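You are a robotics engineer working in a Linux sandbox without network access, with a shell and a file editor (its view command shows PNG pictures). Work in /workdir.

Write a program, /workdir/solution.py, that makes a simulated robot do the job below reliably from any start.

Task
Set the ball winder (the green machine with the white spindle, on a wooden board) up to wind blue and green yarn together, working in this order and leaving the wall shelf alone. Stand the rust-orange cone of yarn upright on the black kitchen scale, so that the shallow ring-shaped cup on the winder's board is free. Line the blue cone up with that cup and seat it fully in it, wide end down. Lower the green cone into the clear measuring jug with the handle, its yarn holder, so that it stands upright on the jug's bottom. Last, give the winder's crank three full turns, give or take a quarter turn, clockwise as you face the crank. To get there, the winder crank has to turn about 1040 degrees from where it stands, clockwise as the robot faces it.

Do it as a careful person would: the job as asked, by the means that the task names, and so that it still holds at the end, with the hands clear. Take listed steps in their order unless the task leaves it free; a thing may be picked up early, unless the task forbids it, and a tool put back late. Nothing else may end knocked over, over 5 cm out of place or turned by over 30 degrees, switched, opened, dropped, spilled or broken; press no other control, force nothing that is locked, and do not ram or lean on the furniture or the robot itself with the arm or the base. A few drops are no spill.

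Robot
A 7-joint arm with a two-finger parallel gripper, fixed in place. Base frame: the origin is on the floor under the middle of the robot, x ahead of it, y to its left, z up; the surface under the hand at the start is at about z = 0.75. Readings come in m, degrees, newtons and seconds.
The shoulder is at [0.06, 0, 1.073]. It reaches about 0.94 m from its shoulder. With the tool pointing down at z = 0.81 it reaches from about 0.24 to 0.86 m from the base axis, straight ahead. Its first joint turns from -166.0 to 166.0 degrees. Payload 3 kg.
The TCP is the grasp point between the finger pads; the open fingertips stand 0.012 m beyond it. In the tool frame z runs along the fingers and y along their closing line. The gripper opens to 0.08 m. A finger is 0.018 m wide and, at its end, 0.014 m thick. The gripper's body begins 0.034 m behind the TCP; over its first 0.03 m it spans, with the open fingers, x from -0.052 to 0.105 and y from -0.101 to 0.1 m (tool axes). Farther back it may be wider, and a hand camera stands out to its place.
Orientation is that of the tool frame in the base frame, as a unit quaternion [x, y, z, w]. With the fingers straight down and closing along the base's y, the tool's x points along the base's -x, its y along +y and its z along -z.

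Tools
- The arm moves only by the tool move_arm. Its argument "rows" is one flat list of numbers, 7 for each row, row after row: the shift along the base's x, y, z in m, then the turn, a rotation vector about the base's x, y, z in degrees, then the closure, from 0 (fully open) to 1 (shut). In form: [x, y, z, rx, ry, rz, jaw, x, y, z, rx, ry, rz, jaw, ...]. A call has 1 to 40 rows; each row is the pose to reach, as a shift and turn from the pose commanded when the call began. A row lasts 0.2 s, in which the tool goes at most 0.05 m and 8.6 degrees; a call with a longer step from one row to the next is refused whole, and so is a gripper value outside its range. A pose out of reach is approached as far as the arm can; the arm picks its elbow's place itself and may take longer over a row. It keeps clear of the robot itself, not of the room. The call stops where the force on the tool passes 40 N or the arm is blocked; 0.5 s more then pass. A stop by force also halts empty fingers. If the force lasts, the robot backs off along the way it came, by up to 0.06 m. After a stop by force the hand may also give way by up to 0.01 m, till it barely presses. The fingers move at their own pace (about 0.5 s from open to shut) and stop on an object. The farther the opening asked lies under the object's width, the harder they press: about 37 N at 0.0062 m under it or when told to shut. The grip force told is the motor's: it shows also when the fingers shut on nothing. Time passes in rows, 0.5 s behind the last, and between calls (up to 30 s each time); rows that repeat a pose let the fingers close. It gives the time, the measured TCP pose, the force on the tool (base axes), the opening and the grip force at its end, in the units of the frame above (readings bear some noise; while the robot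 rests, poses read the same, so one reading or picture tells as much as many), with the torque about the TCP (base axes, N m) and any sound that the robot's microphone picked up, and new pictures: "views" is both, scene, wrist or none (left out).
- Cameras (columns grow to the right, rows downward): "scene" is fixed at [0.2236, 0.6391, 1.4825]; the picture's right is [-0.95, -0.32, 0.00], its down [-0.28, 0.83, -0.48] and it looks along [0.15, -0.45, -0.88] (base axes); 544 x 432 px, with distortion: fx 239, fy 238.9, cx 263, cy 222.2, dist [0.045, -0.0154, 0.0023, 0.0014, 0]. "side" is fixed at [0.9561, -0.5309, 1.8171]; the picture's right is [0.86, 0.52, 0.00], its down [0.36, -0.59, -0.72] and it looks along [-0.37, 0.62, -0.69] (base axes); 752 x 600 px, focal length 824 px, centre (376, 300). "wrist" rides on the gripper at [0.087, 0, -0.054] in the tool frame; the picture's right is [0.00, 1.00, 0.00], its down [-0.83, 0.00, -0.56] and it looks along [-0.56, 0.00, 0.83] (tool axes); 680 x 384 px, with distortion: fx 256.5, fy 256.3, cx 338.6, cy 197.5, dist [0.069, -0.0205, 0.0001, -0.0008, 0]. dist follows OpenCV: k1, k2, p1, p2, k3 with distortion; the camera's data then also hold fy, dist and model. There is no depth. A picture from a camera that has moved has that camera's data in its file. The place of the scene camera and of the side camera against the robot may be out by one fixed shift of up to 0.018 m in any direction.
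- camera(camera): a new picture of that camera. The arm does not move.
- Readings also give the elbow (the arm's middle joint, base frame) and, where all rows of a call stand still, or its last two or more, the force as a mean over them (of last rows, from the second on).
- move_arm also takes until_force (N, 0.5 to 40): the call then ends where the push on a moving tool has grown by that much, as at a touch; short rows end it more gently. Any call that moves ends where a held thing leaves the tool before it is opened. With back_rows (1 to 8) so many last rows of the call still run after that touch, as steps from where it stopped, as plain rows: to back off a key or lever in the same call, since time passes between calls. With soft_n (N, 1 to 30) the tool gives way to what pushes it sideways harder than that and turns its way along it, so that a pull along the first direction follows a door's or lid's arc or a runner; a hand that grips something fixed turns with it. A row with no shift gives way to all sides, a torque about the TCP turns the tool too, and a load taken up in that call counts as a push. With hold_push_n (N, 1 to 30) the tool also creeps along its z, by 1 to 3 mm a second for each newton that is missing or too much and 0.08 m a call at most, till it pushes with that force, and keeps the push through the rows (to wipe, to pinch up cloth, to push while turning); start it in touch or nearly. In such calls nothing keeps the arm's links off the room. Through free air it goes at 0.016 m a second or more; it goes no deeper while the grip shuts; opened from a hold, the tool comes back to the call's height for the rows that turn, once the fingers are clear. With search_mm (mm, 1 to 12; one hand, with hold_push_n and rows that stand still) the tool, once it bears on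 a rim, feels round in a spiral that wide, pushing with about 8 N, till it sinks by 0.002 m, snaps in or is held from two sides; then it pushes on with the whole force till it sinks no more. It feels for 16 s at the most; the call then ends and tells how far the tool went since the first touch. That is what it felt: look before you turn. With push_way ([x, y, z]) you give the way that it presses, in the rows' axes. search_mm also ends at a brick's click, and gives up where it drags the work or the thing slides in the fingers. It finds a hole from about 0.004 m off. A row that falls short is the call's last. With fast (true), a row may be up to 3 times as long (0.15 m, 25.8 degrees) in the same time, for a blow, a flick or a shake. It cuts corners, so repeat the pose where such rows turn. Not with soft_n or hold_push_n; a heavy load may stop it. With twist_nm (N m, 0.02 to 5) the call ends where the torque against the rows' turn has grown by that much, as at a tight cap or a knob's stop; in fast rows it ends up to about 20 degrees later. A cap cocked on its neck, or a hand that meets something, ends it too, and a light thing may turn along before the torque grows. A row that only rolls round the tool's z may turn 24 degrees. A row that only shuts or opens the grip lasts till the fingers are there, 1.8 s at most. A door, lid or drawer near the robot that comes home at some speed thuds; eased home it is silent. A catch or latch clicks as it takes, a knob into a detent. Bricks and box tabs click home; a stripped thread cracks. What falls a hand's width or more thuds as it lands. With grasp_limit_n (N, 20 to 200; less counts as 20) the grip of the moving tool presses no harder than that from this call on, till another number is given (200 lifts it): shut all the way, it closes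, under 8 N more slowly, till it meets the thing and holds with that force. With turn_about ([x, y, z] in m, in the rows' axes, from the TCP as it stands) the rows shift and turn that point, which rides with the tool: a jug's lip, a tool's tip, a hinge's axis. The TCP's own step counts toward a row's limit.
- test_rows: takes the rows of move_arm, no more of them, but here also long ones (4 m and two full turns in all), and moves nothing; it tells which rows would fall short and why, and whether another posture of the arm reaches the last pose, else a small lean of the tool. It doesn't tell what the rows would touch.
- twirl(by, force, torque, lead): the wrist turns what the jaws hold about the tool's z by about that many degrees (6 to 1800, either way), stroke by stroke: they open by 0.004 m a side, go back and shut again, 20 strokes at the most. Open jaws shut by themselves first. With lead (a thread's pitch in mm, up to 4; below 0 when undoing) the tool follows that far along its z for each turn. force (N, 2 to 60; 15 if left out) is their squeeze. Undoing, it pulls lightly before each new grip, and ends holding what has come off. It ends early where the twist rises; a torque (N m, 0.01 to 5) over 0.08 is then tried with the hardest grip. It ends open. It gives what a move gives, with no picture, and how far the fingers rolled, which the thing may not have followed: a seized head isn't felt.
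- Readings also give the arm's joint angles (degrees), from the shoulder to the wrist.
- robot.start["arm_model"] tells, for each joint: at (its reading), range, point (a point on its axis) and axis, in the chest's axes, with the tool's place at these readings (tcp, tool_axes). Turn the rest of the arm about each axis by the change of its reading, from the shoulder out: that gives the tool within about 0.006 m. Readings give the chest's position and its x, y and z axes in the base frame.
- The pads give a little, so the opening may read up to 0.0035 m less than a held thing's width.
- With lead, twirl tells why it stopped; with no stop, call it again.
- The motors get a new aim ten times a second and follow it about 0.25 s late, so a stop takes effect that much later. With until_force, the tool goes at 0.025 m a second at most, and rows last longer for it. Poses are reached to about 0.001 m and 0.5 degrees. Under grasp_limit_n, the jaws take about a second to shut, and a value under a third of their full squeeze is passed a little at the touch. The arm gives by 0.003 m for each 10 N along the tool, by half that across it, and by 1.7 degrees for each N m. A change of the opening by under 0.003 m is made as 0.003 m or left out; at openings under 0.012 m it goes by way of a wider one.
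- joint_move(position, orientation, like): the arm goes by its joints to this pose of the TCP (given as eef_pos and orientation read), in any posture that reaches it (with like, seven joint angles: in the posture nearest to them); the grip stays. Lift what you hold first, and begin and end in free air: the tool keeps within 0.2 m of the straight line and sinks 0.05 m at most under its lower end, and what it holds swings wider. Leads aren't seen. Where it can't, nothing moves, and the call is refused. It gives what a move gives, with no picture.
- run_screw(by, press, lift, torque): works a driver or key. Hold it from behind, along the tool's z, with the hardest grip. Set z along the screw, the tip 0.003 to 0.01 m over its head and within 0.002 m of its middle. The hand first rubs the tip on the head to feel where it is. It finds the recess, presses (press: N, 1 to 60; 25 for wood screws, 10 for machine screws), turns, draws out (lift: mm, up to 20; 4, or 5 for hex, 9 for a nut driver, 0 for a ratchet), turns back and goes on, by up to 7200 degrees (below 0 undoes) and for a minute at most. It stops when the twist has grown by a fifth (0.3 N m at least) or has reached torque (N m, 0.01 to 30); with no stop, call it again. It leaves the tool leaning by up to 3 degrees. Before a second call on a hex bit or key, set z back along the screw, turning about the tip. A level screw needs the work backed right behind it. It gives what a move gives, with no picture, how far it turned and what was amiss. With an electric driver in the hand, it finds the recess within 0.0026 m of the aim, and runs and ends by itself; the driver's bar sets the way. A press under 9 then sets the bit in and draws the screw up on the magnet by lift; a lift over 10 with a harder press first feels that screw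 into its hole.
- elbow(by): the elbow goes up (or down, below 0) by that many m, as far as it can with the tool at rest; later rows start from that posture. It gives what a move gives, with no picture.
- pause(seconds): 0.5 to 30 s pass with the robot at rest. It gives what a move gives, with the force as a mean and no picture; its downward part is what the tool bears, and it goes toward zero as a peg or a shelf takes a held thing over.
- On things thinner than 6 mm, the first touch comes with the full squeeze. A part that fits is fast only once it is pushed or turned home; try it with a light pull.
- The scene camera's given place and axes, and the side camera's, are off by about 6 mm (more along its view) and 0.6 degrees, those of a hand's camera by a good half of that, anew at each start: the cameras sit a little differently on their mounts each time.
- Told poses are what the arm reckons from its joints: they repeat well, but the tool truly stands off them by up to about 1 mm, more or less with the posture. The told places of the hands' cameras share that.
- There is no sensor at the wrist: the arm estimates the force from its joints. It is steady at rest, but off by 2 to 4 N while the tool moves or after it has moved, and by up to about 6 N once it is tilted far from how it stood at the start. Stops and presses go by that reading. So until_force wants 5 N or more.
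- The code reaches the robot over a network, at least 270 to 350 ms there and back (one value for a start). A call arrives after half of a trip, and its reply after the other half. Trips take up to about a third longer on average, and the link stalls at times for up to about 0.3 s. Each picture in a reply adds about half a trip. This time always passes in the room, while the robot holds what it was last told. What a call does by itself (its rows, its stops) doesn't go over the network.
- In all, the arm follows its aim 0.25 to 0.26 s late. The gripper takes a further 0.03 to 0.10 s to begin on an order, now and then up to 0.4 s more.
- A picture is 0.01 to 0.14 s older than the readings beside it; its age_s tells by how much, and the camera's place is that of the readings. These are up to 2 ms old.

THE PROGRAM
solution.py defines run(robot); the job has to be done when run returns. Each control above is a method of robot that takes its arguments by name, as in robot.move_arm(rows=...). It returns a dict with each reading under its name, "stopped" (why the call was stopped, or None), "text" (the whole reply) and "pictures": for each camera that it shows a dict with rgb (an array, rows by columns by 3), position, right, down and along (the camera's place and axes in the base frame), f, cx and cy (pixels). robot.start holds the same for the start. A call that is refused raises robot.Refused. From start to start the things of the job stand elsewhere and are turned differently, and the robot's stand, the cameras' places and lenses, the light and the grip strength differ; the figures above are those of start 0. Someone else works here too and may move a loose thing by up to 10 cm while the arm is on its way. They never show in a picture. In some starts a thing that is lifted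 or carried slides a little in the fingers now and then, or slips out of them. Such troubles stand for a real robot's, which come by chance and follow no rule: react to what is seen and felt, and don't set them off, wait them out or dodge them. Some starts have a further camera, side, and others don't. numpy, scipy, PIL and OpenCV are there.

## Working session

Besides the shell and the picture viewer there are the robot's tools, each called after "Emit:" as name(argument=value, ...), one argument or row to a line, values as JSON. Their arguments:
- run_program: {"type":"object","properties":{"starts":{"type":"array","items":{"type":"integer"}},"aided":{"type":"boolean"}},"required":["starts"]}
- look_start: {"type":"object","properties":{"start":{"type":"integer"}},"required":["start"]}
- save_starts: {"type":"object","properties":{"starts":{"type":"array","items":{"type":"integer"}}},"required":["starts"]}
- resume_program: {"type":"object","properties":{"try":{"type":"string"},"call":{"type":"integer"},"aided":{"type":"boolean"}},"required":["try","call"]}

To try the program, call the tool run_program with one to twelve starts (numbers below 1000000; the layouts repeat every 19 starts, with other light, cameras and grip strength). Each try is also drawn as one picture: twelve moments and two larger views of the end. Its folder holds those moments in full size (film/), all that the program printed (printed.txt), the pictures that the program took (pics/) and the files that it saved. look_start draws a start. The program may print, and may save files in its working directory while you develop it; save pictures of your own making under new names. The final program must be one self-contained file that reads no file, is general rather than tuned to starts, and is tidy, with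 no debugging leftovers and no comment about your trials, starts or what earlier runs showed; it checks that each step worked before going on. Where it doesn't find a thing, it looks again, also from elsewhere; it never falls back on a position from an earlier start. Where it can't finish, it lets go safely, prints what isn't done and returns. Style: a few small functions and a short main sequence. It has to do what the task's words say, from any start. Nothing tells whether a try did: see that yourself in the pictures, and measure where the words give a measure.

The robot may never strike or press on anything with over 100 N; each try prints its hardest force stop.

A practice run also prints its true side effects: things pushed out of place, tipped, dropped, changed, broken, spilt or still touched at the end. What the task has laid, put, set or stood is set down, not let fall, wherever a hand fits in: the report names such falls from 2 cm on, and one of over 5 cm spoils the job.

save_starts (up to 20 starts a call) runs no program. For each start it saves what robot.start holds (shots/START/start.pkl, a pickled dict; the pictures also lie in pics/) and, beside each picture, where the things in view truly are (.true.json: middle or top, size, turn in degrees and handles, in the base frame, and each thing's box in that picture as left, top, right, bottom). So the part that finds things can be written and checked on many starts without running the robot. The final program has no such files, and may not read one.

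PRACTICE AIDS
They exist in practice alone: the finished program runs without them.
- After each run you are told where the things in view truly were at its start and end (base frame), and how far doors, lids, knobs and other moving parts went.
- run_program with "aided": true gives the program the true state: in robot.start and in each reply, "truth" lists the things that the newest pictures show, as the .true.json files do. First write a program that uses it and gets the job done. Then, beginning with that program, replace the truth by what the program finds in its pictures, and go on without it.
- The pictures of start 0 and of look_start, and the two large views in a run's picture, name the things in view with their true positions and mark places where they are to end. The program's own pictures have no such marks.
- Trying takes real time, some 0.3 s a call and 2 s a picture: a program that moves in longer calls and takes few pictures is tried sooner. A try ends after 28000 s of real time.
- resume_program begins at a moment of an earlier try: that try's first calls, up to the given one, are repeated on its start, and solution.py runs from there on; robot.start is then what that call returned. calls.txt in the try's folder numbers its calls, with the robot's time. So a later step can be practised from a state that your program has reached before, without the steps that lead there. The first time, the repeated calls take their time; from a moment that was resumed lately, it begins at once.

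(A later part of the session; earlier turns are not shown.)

```bash
cd /workdir; ls; wc -l src/*; cat build.sh; cat src/a_head.py src/b_view.py
```

```text
build.sh
c1.py
c10.py
c11.py
c12.py
c13.py
c14.py
c15.py
c16.py
c17.py
c18.py
c19.py
c2.py
c20.py
c21.py
c22.py
c23.py
c24.py
c25.py
c26.py
c27.py
c28.py
c29.py
c3.py
c30.py
c31.py
c32.py
c33.py
c34.py
c35.py
c36.py
c37.py
c38.py
c39.py
c4.py
c40.py
c41.py
c42.py
c43.py
c44.py
c5.py
c6.py
c7.py
c8.py
c9.py
cam.py
collect.py
data.py
dev.py
ed.py
exp_crank.py
exp_jug.py
exp_loop.py
exp_slip.py
kin.py
knobs.pkl
lg.sh
lib0.py
lib1.py
mont.py
o1.txt
o2.txt
pics
rl.py
rs.py
runs
shots
show.sh
solution.py
src
src_bak1
start0
t1.py
t2.py
t3.py
t4.py
t5.py
t6.py
t7.py
tab.py
tilted.pkl
v
  144 src/a_head.py
   85 src/b_view.py
  111 src/c_find.py
   73 src/d_cone.py
  149 src/e_arm.py
  131 src/f_room.py
  358 src/g_job.py
   42 src/z_log.py
 1093 total
#!/bin/bash
# build.sh [main file]: solution.py with practice logging
cd /workdir; cat src/[a-y]_*.py $1 src/z_log.py > solution.py; python3 -c "import solution"
"""Sets the ball winder up: rust cone onto the scale, blue cone into the cup, green cone into
the jug, then three turns of the crank. Everything is found in pictures of the wrist camera."""
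import itertools
from functools import partial
from typing import Callable, NamedTuple

import cv2
import numpy as np
from scipy import ndimage, optimize
from scipy.spatial.transform import Rotation as Rot

UP = np.array([0.0, 0.0, 1.0])
SHOULDER = np.array([0.06, 0.0, 0.0])
TABLE = 0.75

# Sizes of the things in m; heights are above what they stand on.
CONE_HEIGHT, YARN_HEIGHT, CONE_RADIUS, CONE_TAPER = 0.118, 0.107, 0.036, 0.117
JUG_HEIGHT, JUG_FLOOR, PAN_HEIGHT, BOARD_HEIGHT = 0.145, 0.004, 0.018, 0.016
AXLE_HEIGHT, SPINDLE_TO_CUP, SPINDLE_TO_KNOB, CRANK_RADIUS, KNOB_RADIUS = 0.058, 0.15, 0.118, 0.038, 0.008
# Their round edges: height, radius of the brighter side, radius of the darker side.
TUBE = [(0.115, 0.0105, 0.008)]
SPINDLE = [(0.067, 0.045, 0.048), (0.148, 0.0128, 0.0152)]
CUP = [(0.01, 0.0475, 0.0445), (0.01, 0.049, 0.052)]
JUG = [(JUG_HEIGHT, 0.059, 0.0565), (JUG_HEIGHT, 0.059, 0.0615), (JUG_FLOOR, 0.047, 0.0435), (JUG_FLOOR, 0.047, 0.0505)]
# Colours as log(green / red), log(blue / green).
COLOURS = {'rust': (-0.35, -0.26), 'blue': (0.27, 0.11), 'green': (0.11, -0.11),
           'mint': (0.2, -0.04), 'white': (-0.04, -0.045), 'black': (0.0, 0.08), 'wood': (-0.3, -0.35), 'cloth': (-0.265, -0.535)}
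LEAN_SEEN = {'rust': 9, 'blue': 4, 'green': 9}  # degrees from which a cone's outline shows a lean


class Unfinished(Exception):
    """A step could not be done."""


# ---------------------------------------------------------------- geometry

def unit(degrees):
    a = np.radians(degrees)
    return np.stack([np.cos(a), np.sin(a), np.zeros_like(a)], -1)


def heading(v):
    return np.degrees(np.arctan2(v[1], v[0]))


def bearing(p):
    return heading(p - SHOULDER)


def apart(p, q):
    """Level distance."""
    return np.linalg.norm((p - q)[..., :2], axis=-1)


def at_height(p, z):
    return np.array([p[0], p[1], z])


def attitude(yaw, tilt, lean=0.0):
    """Tool pointing down, its camera behind as seen along yaw; a tilt below 0 raises the camera."""
    return Rot.from_euler('ZXY', [yaw, lean, 180 - tilt], degrees=True)


def spin(degrees):
    return Rot.from_rotvec(degrees * UP, degrees=True)


def path(corners, step=0.04):
    """The poses on the straight ways from each of these poses to the next, a row's length apart."""
    poses = corners[:1]
    for start, end in zip(corners, corners[1:]):
        shift, swing = end[0] - start[0], (end[1] * start[1].inv()).as_rotvec()
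        n = int(max(np.linalg.norm(shift) / step, np.linalg.norm(swing) / 0.12)) + 1
        poses += [(start[0] + shift * k / n, Rot.from_rotvec(swing * k / n) * start[1]) for k in range(1, n + 1)]
    return poses


def grid(centre, half, cell):
    """Level square of points, indexed [x, y]."""
    s = np.arange(-round(half / cell), round(half / cell) + 1) * cell
    return centre + np.stack([*np.meshgrid(s, s, indexing='ij'), np.zeros((len(s), len(s)))], -1)


def peak(points, score):
    best = np.unravel_index(np.argmax(score), score.shape)
    return points[best], score[best]


def peaks(points, score, count):
    """The highest points of a map that lie well apart."""
    for _ in range(count):
        best, _ = peak(points, score)
        score = np.where(apart(points, best) < 0.05, score.min(), score)
        yield best


class Cone(NamedTuple):
    """A cone of yarn: the middle of its wide end, and its axis."""
    foot: np.ndarray
    axis: np.ndarray = UP

    @property
    def tilt(self):
        return np.degrees(np.arccos(np.clip(self.axis[2], -1, 1)))

    @property
    def lies(self):
        return self.tilt > 35

    @property
    def turn(self):
        """The shortest turn from upright to this cone."""
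        return Rot.from_rotvec(self.tilt * unit(heading(self.axis) + 90), degrees=True)

    def point(self, height):
        return self.foot + height * self.axis

    def ring(self, height, radius):
        return self.point(height) + radius * self.turn.apply(unit(np.arange(0, 360, 10.0)))

    def rims(self):
        return np.concatenate([self.ring(h, CONE_RADIUS - CONE_TAPER * h) for h in (0, YARN_HEIGHT)])


class Winder(NamedTuple):
    """The winder: its spindle's place on the table, and the direction from there to the cup."""
    spindle: np.ndarray
    along: np.ndarray

    def offset(self, back, left, up=0.0):
        return back * self.along + left * np.cross(UP, self.along) + up * UP

    def point(self, back, left, up=0.0):
        return self.spindle + self.offset(back, left, up)

    @property
    def cup(self):
        return self.point(SPINDLE_TO_CUP, 0, BOARD_HEIGHT)

    def knob(self, angle):
        """The middle of the crank's knob at an angle, clockwise from straight up as one faces it."""
        a = np.radians(angle)[..., None]
        return self.point(-SPINDLE_TO_KNOB, -CRANK_RADIUS * np.sin(a), AXLE_HEIGHT + CRANK_RADIUS * np.cos(a))


# ---------------------------------------------------------------- pictures

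class Camera:
    """How the wrist camera differs from its data: a shift and turn on its mount, and a colour cast."""

    def __init__(self):
        self.mount, self.cast = np.zeros(6), np.zeros(2)

    def balance(self, views):
        """Takes the colour cast from the tablecloth."""
        self.cast = np.median(np.concatenate([v.chroma[v.clothlike] for v in views]), 0) - COLOURS['cloth']

    def calibrate(self, views):
        """Fits the mount so that the views agree on the pattern of the tablecloth."""
        sift, matcher, pairs = cv2.SIFT_create(contrastThreshold=0.02), cv2.BFMatcher(crossCheck=True), []
        features = [sift.detectAndCompute(np.uint8(v.grey), cv2.erode(v.seen, np.ones((9, 9)))) for v in views]
        for (a, (keys_a, marks_a)), (b, (keys_b, marks_b)) in itertools.combinations(zip(views, features), 2):
            if len(keys_a) and len(keys_b):
                uv = np.array([(keys_a[m.queryIdx].pt, keys_b[m.trainIdx].pt) for m in matcher.match(marks_a, marks_b)])
                pairs.append((a, b, uv[apart(a.onto(uv[:, 0]), b.onto(uv[:, 1])) < 0.018]))

        def misfit(mount):
            self.mount = mount
            gaps = [(a.onto(uv[:, 0]) - b.onto(uv[:, 1]))[:, :2].ravel() for a, b, uv in pairs]
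            return np.concatenate(gaps + [0.2 * mount[:3], 0.1 * mount[3:]]) * 1000

        self.mount = optimize.least_squares(misfit, np.zeros(6), loss='cauchy', x_scale=0.003).x


class View:
    """An undistorted picture of the wrist camera."""

    def __init__(self, picture, camera):
        self.camera = camera
        self.told = np.array(picture['position']), np.array([picture[k] for k in ('right', 'down', 'along')])
        self.lens = np.array([[picture['f'], 0, picture['cx']], [0, picture['fy'], picture['cy']], [0, 0, 1]])
        rgb, dist = np.asarray(picture['rgb'], np.float32), np.array(picture['dist'])
        self.rgb = cv2.undistort(rgb, self.lens, dist)
        self.grey = self.rgb.mean(2)
        self.shade = np.log(self.grey + self.rgb[..., 2] + 20)
        self.chroma = np.diff(np.log(cv2.GaussianBlur(self.rgb, (0, 0), 1.2) + 8), axis=2)
        self.clothlike = self.chroma.sum(2) < -0.5
        self.seen = np.uint8(cv2.undistort(np.ones_like(self.grey), self.lens, dist) > 0.99)

    def likeness(self, colour, spread=0.07):
        """How well each pixel has that colour, 0 to 1; colours may pale near full brightness."""
        tint, palest = COLOURS[colour] + self.camera.cast, np.clip((275 - self.rgb.max(2)) / 50, 0.5, 1)
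        strength = np.clip(self.chroma @ tint / (tint @ tint + 1e-6), palest, 1)
        near = np.exp(-0.5 * np.sum((self.chroma - strength[..., None] * tint) ** 2, 2) / spread ** 2)
        if colour == 'rust':  # wood is nearly the same, but yellower
            return near * ((self.chroma - self.camera.cast) @ (-0.4, 1) > -0.16)
        return near * (self.grey < 100) if colour == 'black' else near

    def pose(self):
        (place, axes), mount = self.told, self.camera.mount
        return place + mount[:3] @ axes, Rot.from_rotvec(mount[3:]).as_matrix() @ axes

    def project(self, points):
        place, axes = self.pose()
        q = (points - place) @ (self.lens @ axes).T
        return np.where(q[..., 2:] > 0.01, q[..., :2] / np.maximum(q[..., 2:], 0.01), -99.0)

    def onto(self, pixels, level=TABLE):
        """Where the rays through these pixels meet a level."""
        place, axes = self.pose()
        rays = np.c_[pixels, np.ones(len(pixels))] @ np.linalg.inv(self.lens).T @ axes
        return place + rays * (level - place[2]) / rays[:, 2:]

    def outline(self, points):
        """Mask of the convex shape that these points span."""
        uv = self.project(points)
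        corners = cv2.convexHull(np.int32(16 * uv[np.any(uv != -99, axis=1)].clip(-9999, 9999)))
        mask = np.zeros_like(self.seen)
        return mask if corners is None else cv2.fillConvexPoly(mask, corners, 1, shift=4)

    def hide(self, points):
        self.seen &= 1 - self.outline(points)

    def sample(self, image, points):
        """The image's values at these points in space; nan where they aren't in view."""
        uv = np.float32(self.project(points)).reshape(len(points), -1, 2)
        image = np.where(self.seen, image, np.nan).astype(np.float32)
        values = cv2.remap(image, uv, None, cv2.INTER_LINEAR, borderValue=np.nan)
        return values.reshape(points.shape[:-1])
```

```bash
cd /workdir; cat src/c_find.py src/d_cone.py
```

```text
# ---------------------------------------------------------------- finding things

def mean_seen(values, axis=0, doubt=0.5):
    """Mean of the values that were in view, drawn toward 0 where they are few."""
    return np.nansum(values, axis) / (np.sum(~np.isnan(values), axis) + doubt)


def edge_score(views, bright, dark):
    """How much brighter the views are at the first points than at the second, -1 to 1, over the last axis."""
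    steps = [np.tanh((v.sample(v.shade, bright) - v.sample(v.shade, dark)) / 0.2) for v in views]
    return mean_seen(np.concatenate(steps, -1), -1, doubt=0.2 * bright.shape[-2])


def round_score(views, places, edges):
    """How well a thing with these round edges is seen to stand at each place."""
    ring = unit(np.arange(0, 360, 8.0))
    bright, dark = (np.concatenate([edge[0] * UP + edge[side] * ring for edge in edges]) for side in (1, 2))
    return edge_score(views, places[..., None, :] + bright, places[..., None, :] + dark)


def locate(views, guess, edges, reach):
    """The best place for a round thing within reach of the guess, and its score."""
    for half, cell in ((reach, 0.0015), (0.0015, 0.00025)):
        places = grid(guess, half, cell)
        guess, score = peak(places, round_score(views, places, edges))
    return guess, score


def colour_map(views, colour, heights, size):
    """The table's places, and how well the views agree on a patch of that colour and size above each."""
    def share(images, height):
        return mean_seen(np.array([v.sample(image, places + height * UP) for v, image in zip(views, images)]))

    places, images = grid(at_height(SHOULDER, TABLE), 1.0, 0.005), [v.likeness(colour) for v in views]
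    patch = np.mean([share(images, height) for height in heights], 0)
    inner, outer = (ndimage.gaussian_filter(patch, k * size / 0.005) for k in (0.3, 1.0))
    cloth = ndimage.gaussian_filter(share([v.clothlike for v in views], 0), 0.1 / 0.005)
    return places, np.maximum(inner - outer, 0) * np.minimum(cloth / 0.25, 1)


def find_winder(views):
    """The winder, by its white disc on a mint body and the cup behind it; or None."""
    places, mint = colour_map(views, 'mint', [0.045], 0.06)
    guess, _ = peak(places, ndimage.maximum_filter(mint, 21) * colour_map(views, 'white', [0.067], 0.08)[1])
    spindle, score = locate(views, guess, SPINDLE, 0.03)
    ways = unit(np.arange(0, 360, 0.25))
    along, cup_score = peak(ways, round_score(views, spindle + SPINDLE_TO_CUP * ways + BOARD_HEIGHT * UP, CUP + TUBE))
    DEBUG('winder', score, cup_score)
    return Winder(spindle, along) if score > 0.25 and cup_score > 0.06 else None


def find_cup(views, guess):
    """The middle of the cup's floor, or None."""
    cup, score = locate(views, guess, CUP, 0.012)
    DEBUG('cup', score)
    return cup if score > 0.1 else None


def spot_pan(views):
    return peaks(*colour_map(views, 'black', [PAN_HEIGHT], 0.15), 2)


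def find_pan(views, guess):
    """The middle of the scale's pan, a black rectangle with a pale display at one end; or None."""
    places, offsets, fits = grid(at_height(guess, TABLE + PAN_HEIGHT), 0.3, 0.004), grid(np.zeros(3), 0.16, 0.004), []
    black = [v.sample(2.0 * (v.likeness('black', 0.1) > 0.3) - 1, places) for v in views]
    black = np.float32(mean_seen(np.array(black), doubt=0.01))
    for yaw in range(0, 360, 4):
        u, v = offsets @ unit(yaw), np.abs(offsets @ unit(yaw + 90))
        outside = np.maximum(np.abs(u + 0.017) - 0.11, v - 0.085)
        display = (np.abs(u + 0.101) < 0.012) & (v < 0.03)
        shape = np.select([display, outside < -0.025, outside < 0, outside < 0.025], [-2, 0.3, 1, -1], 0)
        match = cv2.matchTemplate(black, np.float32(shape / np.abs(shape).sum()), cv2.TM_CCORR)
        fits.append(peak(places[40:-40, 40:-40], match))
    pan, score = max(fits, key=lambda fit: fit[1])
    DEBUG('pan', score)
    return pan if score > 0.3 else None


def spot_jug(views, centre=SHOULDER, reach=0.85):
    """Likely places of the clear jug, by its thin bright rim."""
    places = grid(at_height(centre, TABLE), reach, 0.0015)
    rim = np.exp(-0.5 * ((apart(grid(np.zeros(3), 0.066, 0.0015), 0) - JUG[0][1]) / 0.0008) ** 2)
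    ridges = np.array([v.sample(np.tanh((v.shade - cv2.GaussianBlur(v.shade, (0, 0), 2)) / 0.03),
                                places + JUG_HEIGHT * UP) for v in views])
    total, count = (cv2.filter2D(np.float32(m), -1, rim) for m in (np.nansum(ridges, 0), np.sum(~np.isnan(ridges), 0)))
    return peaks(places, total / np.sqrt(count + 100), 3)


def find_jug(views, guess):
    """The middle of the jug's bottom, or None."""
    fits = [locate(views, place, JUG, 0.003) for place in [at_height(guess, TABLE), *spot_jug(views, guess, 0.18)]]
    jug, score = max(fits, key=lambda fit: fit[1])
    DEBUG('jug', *[f[1] for f in fits])
    return jug + JUG_FLOOR * UP if score > 0.11 else None


def find_knob(views, winder):
    """The crank's angle, from the outline of its wooden knob against the cloth; or None."""
    angles = np.arange(0, 360, 1.0)
    inner, outer = (winder.knob(angles)[:, None] + np.array(
        [winder.offset(u, side * wide) for side in (-1, 1) for u in np.linspace(-0.012, 0.012, 7)]
        + [winder.offset(-long, v) for v in np.linspace(-0.004, 0.004, 4)])
        for wide, long in ((0.005, 0.012), (0.0105, 0.022)))
    images = [v.likeness('wood', 0.12) for v in views]
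    score = mean_seen(np.hstack([v.sample(wood, inner) - v.sample(wood, outer) for v, wood in zip(views, images)]), 1)
    angle, best = peak(angles, score)
    DEBUG('knob', angle, best, score[np.abs((angles - angle + 180) % 360 - 180) > 20].max())
    return angle if best > 0.3 else None


def spot_cone(views, colour):
    return peaks(*colour_map(views, colour, [0.02, 0.05, 0.08], 0.05), 3)


def find_standing(views, guess, colour, reach):
    """The cone within reach of the guess and on its level, by the mouth of its tube and the yarn round it; or None."""
    places = grid(guess, reach, 0.0015)
    shoulder = places[..., None, :] + YARN_HEIGHT * UP + 0.019 * unit(np.arange(0, 360, 30.0))
    yarn = mean_seen(np.concatenate([v.sample(v.likeness(colour, 0.1), shoulder) for v in views], -1), -1)
    guess, score = peak(places, round_score(views, places, TUBE) * yarn)
    foot, mouth = locate(views, guess, TUBE, 0.0015)
    DEBUG('stand', mouth, score / mouth)
    return Cone(foot) if mouth > 0.4 and score > 0.42 * mouth else None


def yarn_cover(views, guess, colour):
    """A function that tells how well a cone's outline covers the yarn in these views; about 1 at best."""
    areas = [0.006 * (v.lens[0, 0] / np.linalg.norm(v.pose()[0] - guess)) ** 2 for v in views]
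    yarn = [np.clip(6 * v.likeness(colour) - 1, -1, 1) * v.seen / area for v, area in zip(views, areas)]
    return lambda cone: np.mean([np.vdot(image, v.outline(cone.rims())) for v, image in zip(views, yarn)])


def climb(score, x, steps, tries):
    """The values near x that score highest."""
    options = {'initial_simplex': np.r_[[x], x + np.diag(steps)], 'maxfev': tries}
    return optimize.minimize(lambda x: -score(x), x, method='Nelder-Mead', options=options).x


def tipped(lean):
    return Rot.from_rotvec([-lean[1], lean[0], 0]).apply(UP)


def find_lean(views, mouth, colour):
    """The cone with its mouth at that point, and the lean that its outline shows."""
    def shape(lean):
        return Cone(mouth - TUBE[0][0] * tipped(lean), tipped(lean))

    cover = yarn_cover(views, at_height(mouth, TABLE), colour)
    return shape(climb(lambda lean: cover(shape(lean)), np.zeros(2), [0.1, 0.1], 80))


def find_fallen(views, guess, colour):
    """The cone whose outline best covers the yarn near the guess while it rests low on the table; or None."""
    def shape(x):
        return Cone(x[:3] - 0.05 * tipped(x[3:]), tipped(x[3:]))

    def score(x):
        return cover(shape(x)) - 2 * (x[2] - TABLE) - 50 * max(TABLE - shape(x).rims()[:, 2].min(), 0)

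    places, patch = colour_map(views, colour, [0.03], 0.06)
    guess, _ = peak(places, patch * (apart(places, guess) < 0.2))
    cover, steps = yarn_cover(views, guess, colour), np.array([0.01, 0.01, 0.01, 0.2, 0.2])
    poses = [(TABLE + 0.05, 0, 0)] + [(TABLE + 0.03, *1.68 * way[:2]) for way in unit(np.arange(0, 360, 45.0))]
    rough = max((climb(score, np.r_[guess[:2], pose], steps, 120) for pose in poses), key=score)
    cone = shape(climb(score, rough, steps / 2, 300))
    DEBUG('fallen', cover(cone))
    return cone if cover(cone) > 0.5 else None


def find_cone(views, guess, colour):
    """The cone near the guess, or None. It takes two views to tell its level, and three for a fallen one."""
    if len(views) == 1:
        return None
    levels = guess[2], TABLE + (BOARD_HEIGHT if guess[2] < TABLE + 0.008 else 0)
    cones = filter(None, (find_standing(views, at_height(guess, z), colour, 0.12) for z in levels))
    fits = [(*locate(views, cone.foot + 0.003 * k * UP, TUBE, 0.006), k) for cone in cones for k in range(-3, 4)]
    foot, score, _ = max(fits, key=lambda fit: fit[1] - 0.08 * bool(fit[2]), default=(None, 0, 0))
    if score < 0.72:
        return find_fallen(views, guess, colour) if len(views) == 3 else None
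    leaning = find_lean(views, foot + TUBE[0][0] * UP, colour)
    DEBUG('lean', leaning.tilt)
    return leaning if leaning.tilt > LEAN_SEEN[colour] else Cone(foot)
```

```bash
cd /workdir; cat src/e_arm.py src/f_room.py
```

```text
# ---------------------------------------------------------------- the arm

OPEN = 0.08
LOW, HIGH = TABLE + 0.19, TABLE + 0.29  # the hand passes over all things at LOW, and swings freely at HIGH
CAMERA = np.array([0.087, 0, -0.054])
GAZE = np.array([-0.56, 0, 0.83])
FINGER = np.array([(x * wide, y * thick, z) for x in (-1, 1) for y in (0, 1)
                   for wide, thick, z in ((0.011, 0.016, 0.014), (0.014, 0.032, -0.036))])
# Balls (x, y, z, radius) in the tool frame that cover the hand, its camera and the open fingers.
HAND = np.array([(0, 0, z, 0.05) for z in (-0.25, -0.2, -0.15, -0.12)] + [(0, -0.068, -0.127, 0.03)]
                + [(0, y, z, r) for y in np.linspace(-0.08, 0.08, 7) for z, r in ((-0.056, 0.023), (-0.085, 0.03))]
                + [(-0.033, 0, -0.07, 0.022), (0.05, 0, -0.07, 0.018), (0.088, 0, -0.058, 0.024)]
                + [(0, s * y, z, r) for s in (-1, 1) for y, z, r in ((0.047, 0.003, 0.01), (0.054, -0.02, 0.014))])


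def twist(position, turn):
    """The hand's yaw from the direction in which the arm reaches out, within the last joint's range."""
    return (heading(turn.apply([0, 1, 0])) - 90 - bearing(position) + 135) % 360 - 135


class Chain:
    """The arm's kinematics with the elbow up."""

    def __init__(self, start):
        model, chest = start['arm_model'], np.array(start['chest position'])
        self.zero, self.limits = np.radians(model['at']), np.radians(model['range'])
        self.points, self.axes = np.array(model['point']) + chest, np.array(model['axis'])
        self.tcp, self.tool = np.array(model['tcp']) + chest, np.array(model['tool_axes']).T
        self.limits[3, 1] += 0.14  # the arm gains this much near its base by swinging the elbow out
        along, across = self.axes[4], self.axes[5]
        self.forearm = np.array([(*(self.points[5] - back * along + side * across), r) for back, side, r in (
            (0.3, 0, 0.06), (0.22, 0, 0.06), (0.17, 0.08, 0.04), (0.12, 0.08, 0.04), (0.06, 0.08, 0.04),
            (0, 0.075, 0.057), (0, 0.04, 0.057), (0, 0, 0.057))])

    def frames(self, q):
        turns, shifts = [np.eye(3)], [np.zeros(3)]
        for step, point in zip(Rot.from_rotvec(self.axes * (q - self.zero)[:, None]).as_matrix(), self.points):
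            shifts.append(shifts[-1] + turns[-1] @ (point - step @ point))
            turns.append(turns[-1] @ step)
        return np.array(turns[1:]), np.array(shifts[1:])

    def pose(self, q):
        turns, shifts = self.frames(q)
        return turns[6] @ self.tcp + shifts[6], Rot.from_matrix(turns[6] @ self.tool)

    def solve(self, position, turn):
        """Joint angles for a pose, or None."""
        q, free = np.radians([bearing(position), 30, 0, 110, 0, 40, -twist(position, turn)]), [0, 1, 3, 4, 5, 6]
        for _ in range(30):
            turns, shifts = self.frames(q)
            tcp, tool = turns[6] @ self.tcp + shifts[6], turns[6] @ self.tool
            error = np.r_[position - tcp, 0.2 * Rot.from_matrix(turn.as_matrix() @ tool.T).as_rotvec()]
            if np.linalg.norm(error) < 5e-4:
                return q
            axes, points = np.einsum('nij,nj->ni', turns, self.axes), np.einsum('nij,nj->ni', turns, self.points)
            slope = np.c_[np.cross(axes, tcp - points - shifts), 0.2 * axes][free]
            step = np.linalg.solve(slope @ slope.T + 1e-5 * np.eye(6), slope @ error)
            q[free] += step * min(1, 0.4 / np.abs(step).max())
            q = np.clip(q, *self.limits.T)
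        return None

    def balls(self, position, turn):
        """Balls that cover the hand and forearm at a pose, and the play to the joints' ends, a straight elbow
        or a straight wrist; None out of reach."""
        q = self.solve(position, turn)
        if q is None:
            return None
        turns, shifts = self.frames(q)
        centres = np.r_[position + turn.apply(HAND[:, :3]), self.forearm[:, :3] @ turns[4].T + shifts[4]]
        play = min(np.abs(q[:, None] - self.limits).min(), q[3] - np.radians(33), max(0.05 + 0.2 * q[5], 0.07))
        return centres, np.r_[HAND[:, 3], self.forearm[:, 3]], play


class Arm:
    """Moves the hand and takes its pictures."""

    def __init__(self, robot):
        self.robot, self.chain, self.camera = robot, Chain(robot.start), Camera()
        self.opening = self.first_width = OPEN
        self.note(robot.start)

    def note(self, reply):
        self.position, self.turn = np.array(reply['eef_pos']), Rot.from_quat(reply['orientation'])
        self.width, self.joints = reply['gripper_width'], np.radians(reply['joint angles'])
        return not reply['stopped']

    @property
    def pose(self):
        return self.position, self.turn

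    @property
    def holding(self):
        return self.opening == 0 and self.width > 0.015

    @property
    def slid(self):
        """How far the held cone has slid down, by how much the jaws have closed on its taper."""
        return max(self.first_width - self.width, 0) / (2 * CONE_TAPER)

    def is_at(self, position, turn):
        return np.linalg.norm(position - self.position) < 0.008 and (turn * self.turn.inv()).magnitude() < 0.05

    def follow(self, poses, step=0.04, start=None, **options):
        """Goes through the poses; False where the arm was stopped or fell short. start: its aim, if a load bends it."""
        way = path([start or self.pose, *poses, poses[-1]], step)
        for first in range(0, len(way) - 1, 38):
            (place, turn), *part = way[first:first + 39]
            rows = [(*(p - place), *(t * turn.inv()).as_rotvec(degrees=True), 1 - self.opening / OPEN) for p, t in part]
            if not self.note(self.robot.move_arm(rows=np.ravel(rows).tolist(), **options)) or not self.is_at(*part[-1]):
                return False
        return True

    def go(self, position, **options):
        return self.follow([(position, self.turn)], **options)

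    def grip(self, opening):
        if opening != self.opening:
            self.opening = opening
            self.note(self.robot.move_arm(rows=[0, 0, 0, 0, 0, 0, 1 - opening / OPEN] * 4))
            self.first_width = self.width

    def swing(self, position, turn):
        """Goes to a pose in free air by the joints, a quarter turn at a time."""
        goal = self.chain.solve(position, turn)
        if goal is None:
            return False
        way = np.linspace(self.joints, goal, int(np.abs(goal - self.joints).max() / (np.pi / 2)) + 2)[1:]
        for q in way:
            p, t = (position, turn) if np.allclose(q, goal) else self.chain.pose(q)
            p = at_height(p, max(p[2], HIGH))
            try:
                if not self.note(self.robot.joint_move(position=p.tolist(), orientation=t.as_quat().tolist(),
                                                       like=np.degrees(q).tolist())):
                    return False
            except self.robot.Refused:
                self.follow([(p, t)])
        return self.is_at(position, turn)

    def release(self, opening):
        self.grip(opening)
        self.go(self.position + 0.06 * UP, until_force=10)

    def look(self):
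        view = View(self.robot.camera(camera='wrist')['pictures']['wrist'], self.camera)
        for side in (-1, 1):
            view.hide(self.position + self.turn.apply((FINGER + (0, self.width / 2, 0)) * (1, side, 1)))
        return view


# ---------------------------------------------------------------- keeping clear of things

CELL = 0.005
CLEARANCE = 0.045  # under a carried cone: a short fall, but one that takes it clear of the fingers
# Radius and height of the round posts that stand for tall things; the winder's also have their place on it.
POSTS = {'jug': (0.1, JUG_HEIGHT), **dict.fromkeys(('rust cone', 'blue cone', 'green cone'), (0.03, CONE_HEIGHT))}
WINDER_POSTS = [((SPINDLE_TO_CUP, 0), 0.05, 0.026), ((0, 0), 0.05, 0.07), ((0, 0), 0.016, 0.15),
                ((-SPINDLE_TO_KNOB, 0), 0.045, 0.105), ((0.067, -0.055), 0.012, 0.137)]
SHELF_FRONT, SHELF_UNDERSIDE = 0.034, TABLE + 0.45


def widened(heights, radius):
    return cv2.dilate(heights, cv2.getStructuringElement(cv2.MORPH_ELLIPSE, (2 * round(radius / CELL) + 1,) * 2))


def flat_parts(view, views):
    """Mask of what lies flat on the table, for there the view agrees with one from elsewhere."""
    def spread(a, b):
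        return cv2.blur(a * b, (15, 15)) - cv2.blur(a, (15, 15)) * cv2.blur(b, (15, 15))

    others, agreement = [v for v in views if apart(v.told[0], view.told[0]) > 0.1], []
    for level in (TABLE, TABLE + 0.008):
        table = view.onto(np.indices(view.seen.shape).reshape(2, -1).T[:, ::-1], level).reshape(*view.seen.shape, 3)
        own, *rest = (np.nan_to_num(v.sample(cv2.GaussianBlur(v.shade, (0, 0), 1) - 5, table)) for v in [view] + others)
        agreement += [spread(own, b) / np.sqrt((spread(own, own) + 1e-4) * (spread(b, b) + 1e-4)) for b in rest]
    return cv2.morphologyEx(np.float32(np.max(agreement, 0) > 0.8), cv2.MORPH_OPEN, np.ones((3, 3)))


class Room:
    """Where the things were last seen, and how high all else may stand."""

    def __init__(self, chain, views, winder, places):
        self.chain, self.winder, self.places = chain, winder, places
        self.cells = grid(at_height(SHOULDER, TABLE), 1.05, CELL)
        self.ground, flat = np.full(self.cells.shape[:2], TABLE), [flat_parts(v, views) for v in views]
        for height in np.arange(0.005, 0.095, 0.01):
            seen_through = np.nansum([v.sample(f, self.cells + height * UP) for v, f in zip(views, flat)], 0) > 0.5
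            self.ground[~seen_through] = TABLE + height + 0.01
        self.ground = ndimage.median_filter(self.ground, 3)
        for name, radius, height in (('blue cone', 0.07, 0), ('green cone', 0.07, 0), ('scale', 0.13, PAN_HEIGHT)):
            self.ground[apart(self.cells, places[name]) < radius] = TABLE + height
        back, left = ((self.cells - winder.spindle) @ winder.offset(*way) for way in ((1, 0), (0, 1)))
        self.ground[(np.abs(back - 0.06) < 0.165) & (np.abs(left) < 0.09)] = TABLE + BOARD_HEIGHT
        for place, radius, height in WINDER_POSTS:
            self.ground[apart(self.cells, winder.point(*place)) < radius] = TABLE + height

    def heights(self, *without):
        heights = self.ground.copy()
        for name in POSTS.keys() - without:
            (radius, height), place = POSTS[name], self.places[name]
            heights = np.maximum(heights, (place[2] + height) * (apart(self.cells, place) < radius))
        return heights

    def under(self, heights, points):
        index = np.int32(np.round((points - self.cells[0, 0]) / CELL)).clip(0, len(heights) - 1)
        return heights[index[..., 0], index[..., 1]]

    def margin(self, heights, pose):
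        """How far the arm stays from things, from the shelf and from its joints' ends at a pose."""
        balls = self.chain.balls(*pose)
        if balls is None:
            return -1.0
        centres, radii, play = balls
        around = grid(np.zeros(3), 0.08, CELL).reshape(-1, 3)
        above = centres[:, 2:] - self.under(heights, centres[:, None] + around)
        things = np.hypot(apart(around, 0), np.maximum(above, 0)).min(1)
        shelf = np.hypot(np.maximum(SHELF_FRONT - (centres - self.winder.spindle) @ self.winder.along, 0),
                         np.maximum(SHELF_UNDERSIDE - centres[:, 2], 0))
        return min(np.min(np.minimum(things, shelf) - radii), 0.2 * play - 0.01)

    def choose(self, options, heights, poses=lambda option: [option], enough=0.02, least=-np.inf):
        """The first option whose poses leave enough margin, or else the one that leaves most; None under the least."""
        best = None
        for option in options:
            margin = np.inf
            for pose in poses(option):
                margin = min(margin, self.margin(heights, pose)) if margin > least else margin
            if margin > least:
                best, least = option, margin
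            if margin >= enough:
                break
        DEBUG('margin', max(least, -9) * 1000)
        return best

    def way_out(self, heights, place, turn):
        """The poses from above a place to the free air near the robot, as high as the shelf allows."""
        near = SHOULDER + min(apart(place, SHOULDER), 0.6) * unit(bearing(place))
        ways = [[(at_height(p, max(place[2], z)), turn) for p, z in ((place, level), (near, level), (near, HIGH))]
                for level in LOW - 0.015 * np.arange(4)]
        return self.choose(ways, heights, lambda way: [p for p in path(way[:2]) if self.chain.balls(*p)], enough=0.012)

    def route(self, heights, start, end, radius):
        """The way for the underside of a carried thing of that radius: low, and over bare table where it can."""
        clutter, reach = widened(heights, radius + 0.01) - TABLE, apart(self.cells, SHOULDER)
        toll = np.float32(1 + 100 * (clutter + ndimage.gaussian_filter(clutter, 4))
                          + 10 * np.maximum(reach - 0.65, 0) + 40 * np.maximum(0.36 - reach, 0))
        to_go, cross = np.float32(1e6 * (apart(self.cells, end) > CELL)), cv2.getStructuringElement(cv2.MORPH_CROSS, (3, 3))
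        for _ in range(400):
            to_go = np.minimum.reduce([to_go, cv2.erode(to_go, cross) + toll, cv2.erode(to_go, None) + 1.4 * toll])
        way, around = [start], grid(np.zeros(3), CELL, CELL).reshape(-1, 3)
        while apart(way[-1], end) > 2 * CELL and len(way) < 400:
            way.append(peak(way[-1] + around, -self.under(to_go, way[-1] + around))[0])
        way = np.array([start, *ndimage.gaussian_filter1d(way, 3, axis=0, mode='nearest'), end])
        floor = np.where(apart(self.cells, start) < 0.06, np.minimum(heights, start[2]), heights)
        floor = np.where(floor < end[2] + 0.012, np.minimum(floor, end[2]), floor)
        way[:, 2] = ndimage.maximum_filter(self.under(widened(floor, radius), way), 13) + CLEARANCE
        return np.array([way[0], *way[6:-3:6], way[-1]])

    def thread(self, heights, options):
        """Picks one pose for each point of a way from its table by height and yaw: clear, low and in small steps.
        None where there is no way through."""
        margins = np.array([[[self.margin(heights, pose) for pose in row] for row in table] for table in options])
        index = np.indices(margins.shape[1:])
        off = np.abs(index[1] - margins.shape[2] // 2)
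        toll = index[0] + 0.2 * off + 500 * np.maximum(0.012 - margins, 0)
        toll[[0, -1]] += 20 * off
        for k in range(len(toll) - 2, -1, -1):
            toll[k] += ndimage.minimum_filter(toll[k + 1], 3, mode='nearest')
        near, poses = True, []
        for table, costs in zip(options, toll):
            row, column = np.unravel_index(np.argmin(np.where(near, costs, np.inf)), costs.shape)
            near = np.maximum(np.abs(index[0] - row), np.abs(index[1] - column)) <= 1
            poses.append(table[row][column])
        return poses if min(self.margin(heights, pose) for pose in poses) > -0.012 else None

    def bare_places(self, heights, near):
        """Places on the bare table within easy reach; first the roomy ones that are near."""
        room = CELL * ndimage.distance_transform_edt(heights <= TABLE)
        fit = (room > 0.045) & (np.abs(apart(self.cells, SHOULDER) - 0.52) < 0.16)
        return list(peaks(self.cells, np.where(fit, np.minimum(room, 0.11) - 0.1 * apart(self.cells, near), -1), 10))
```

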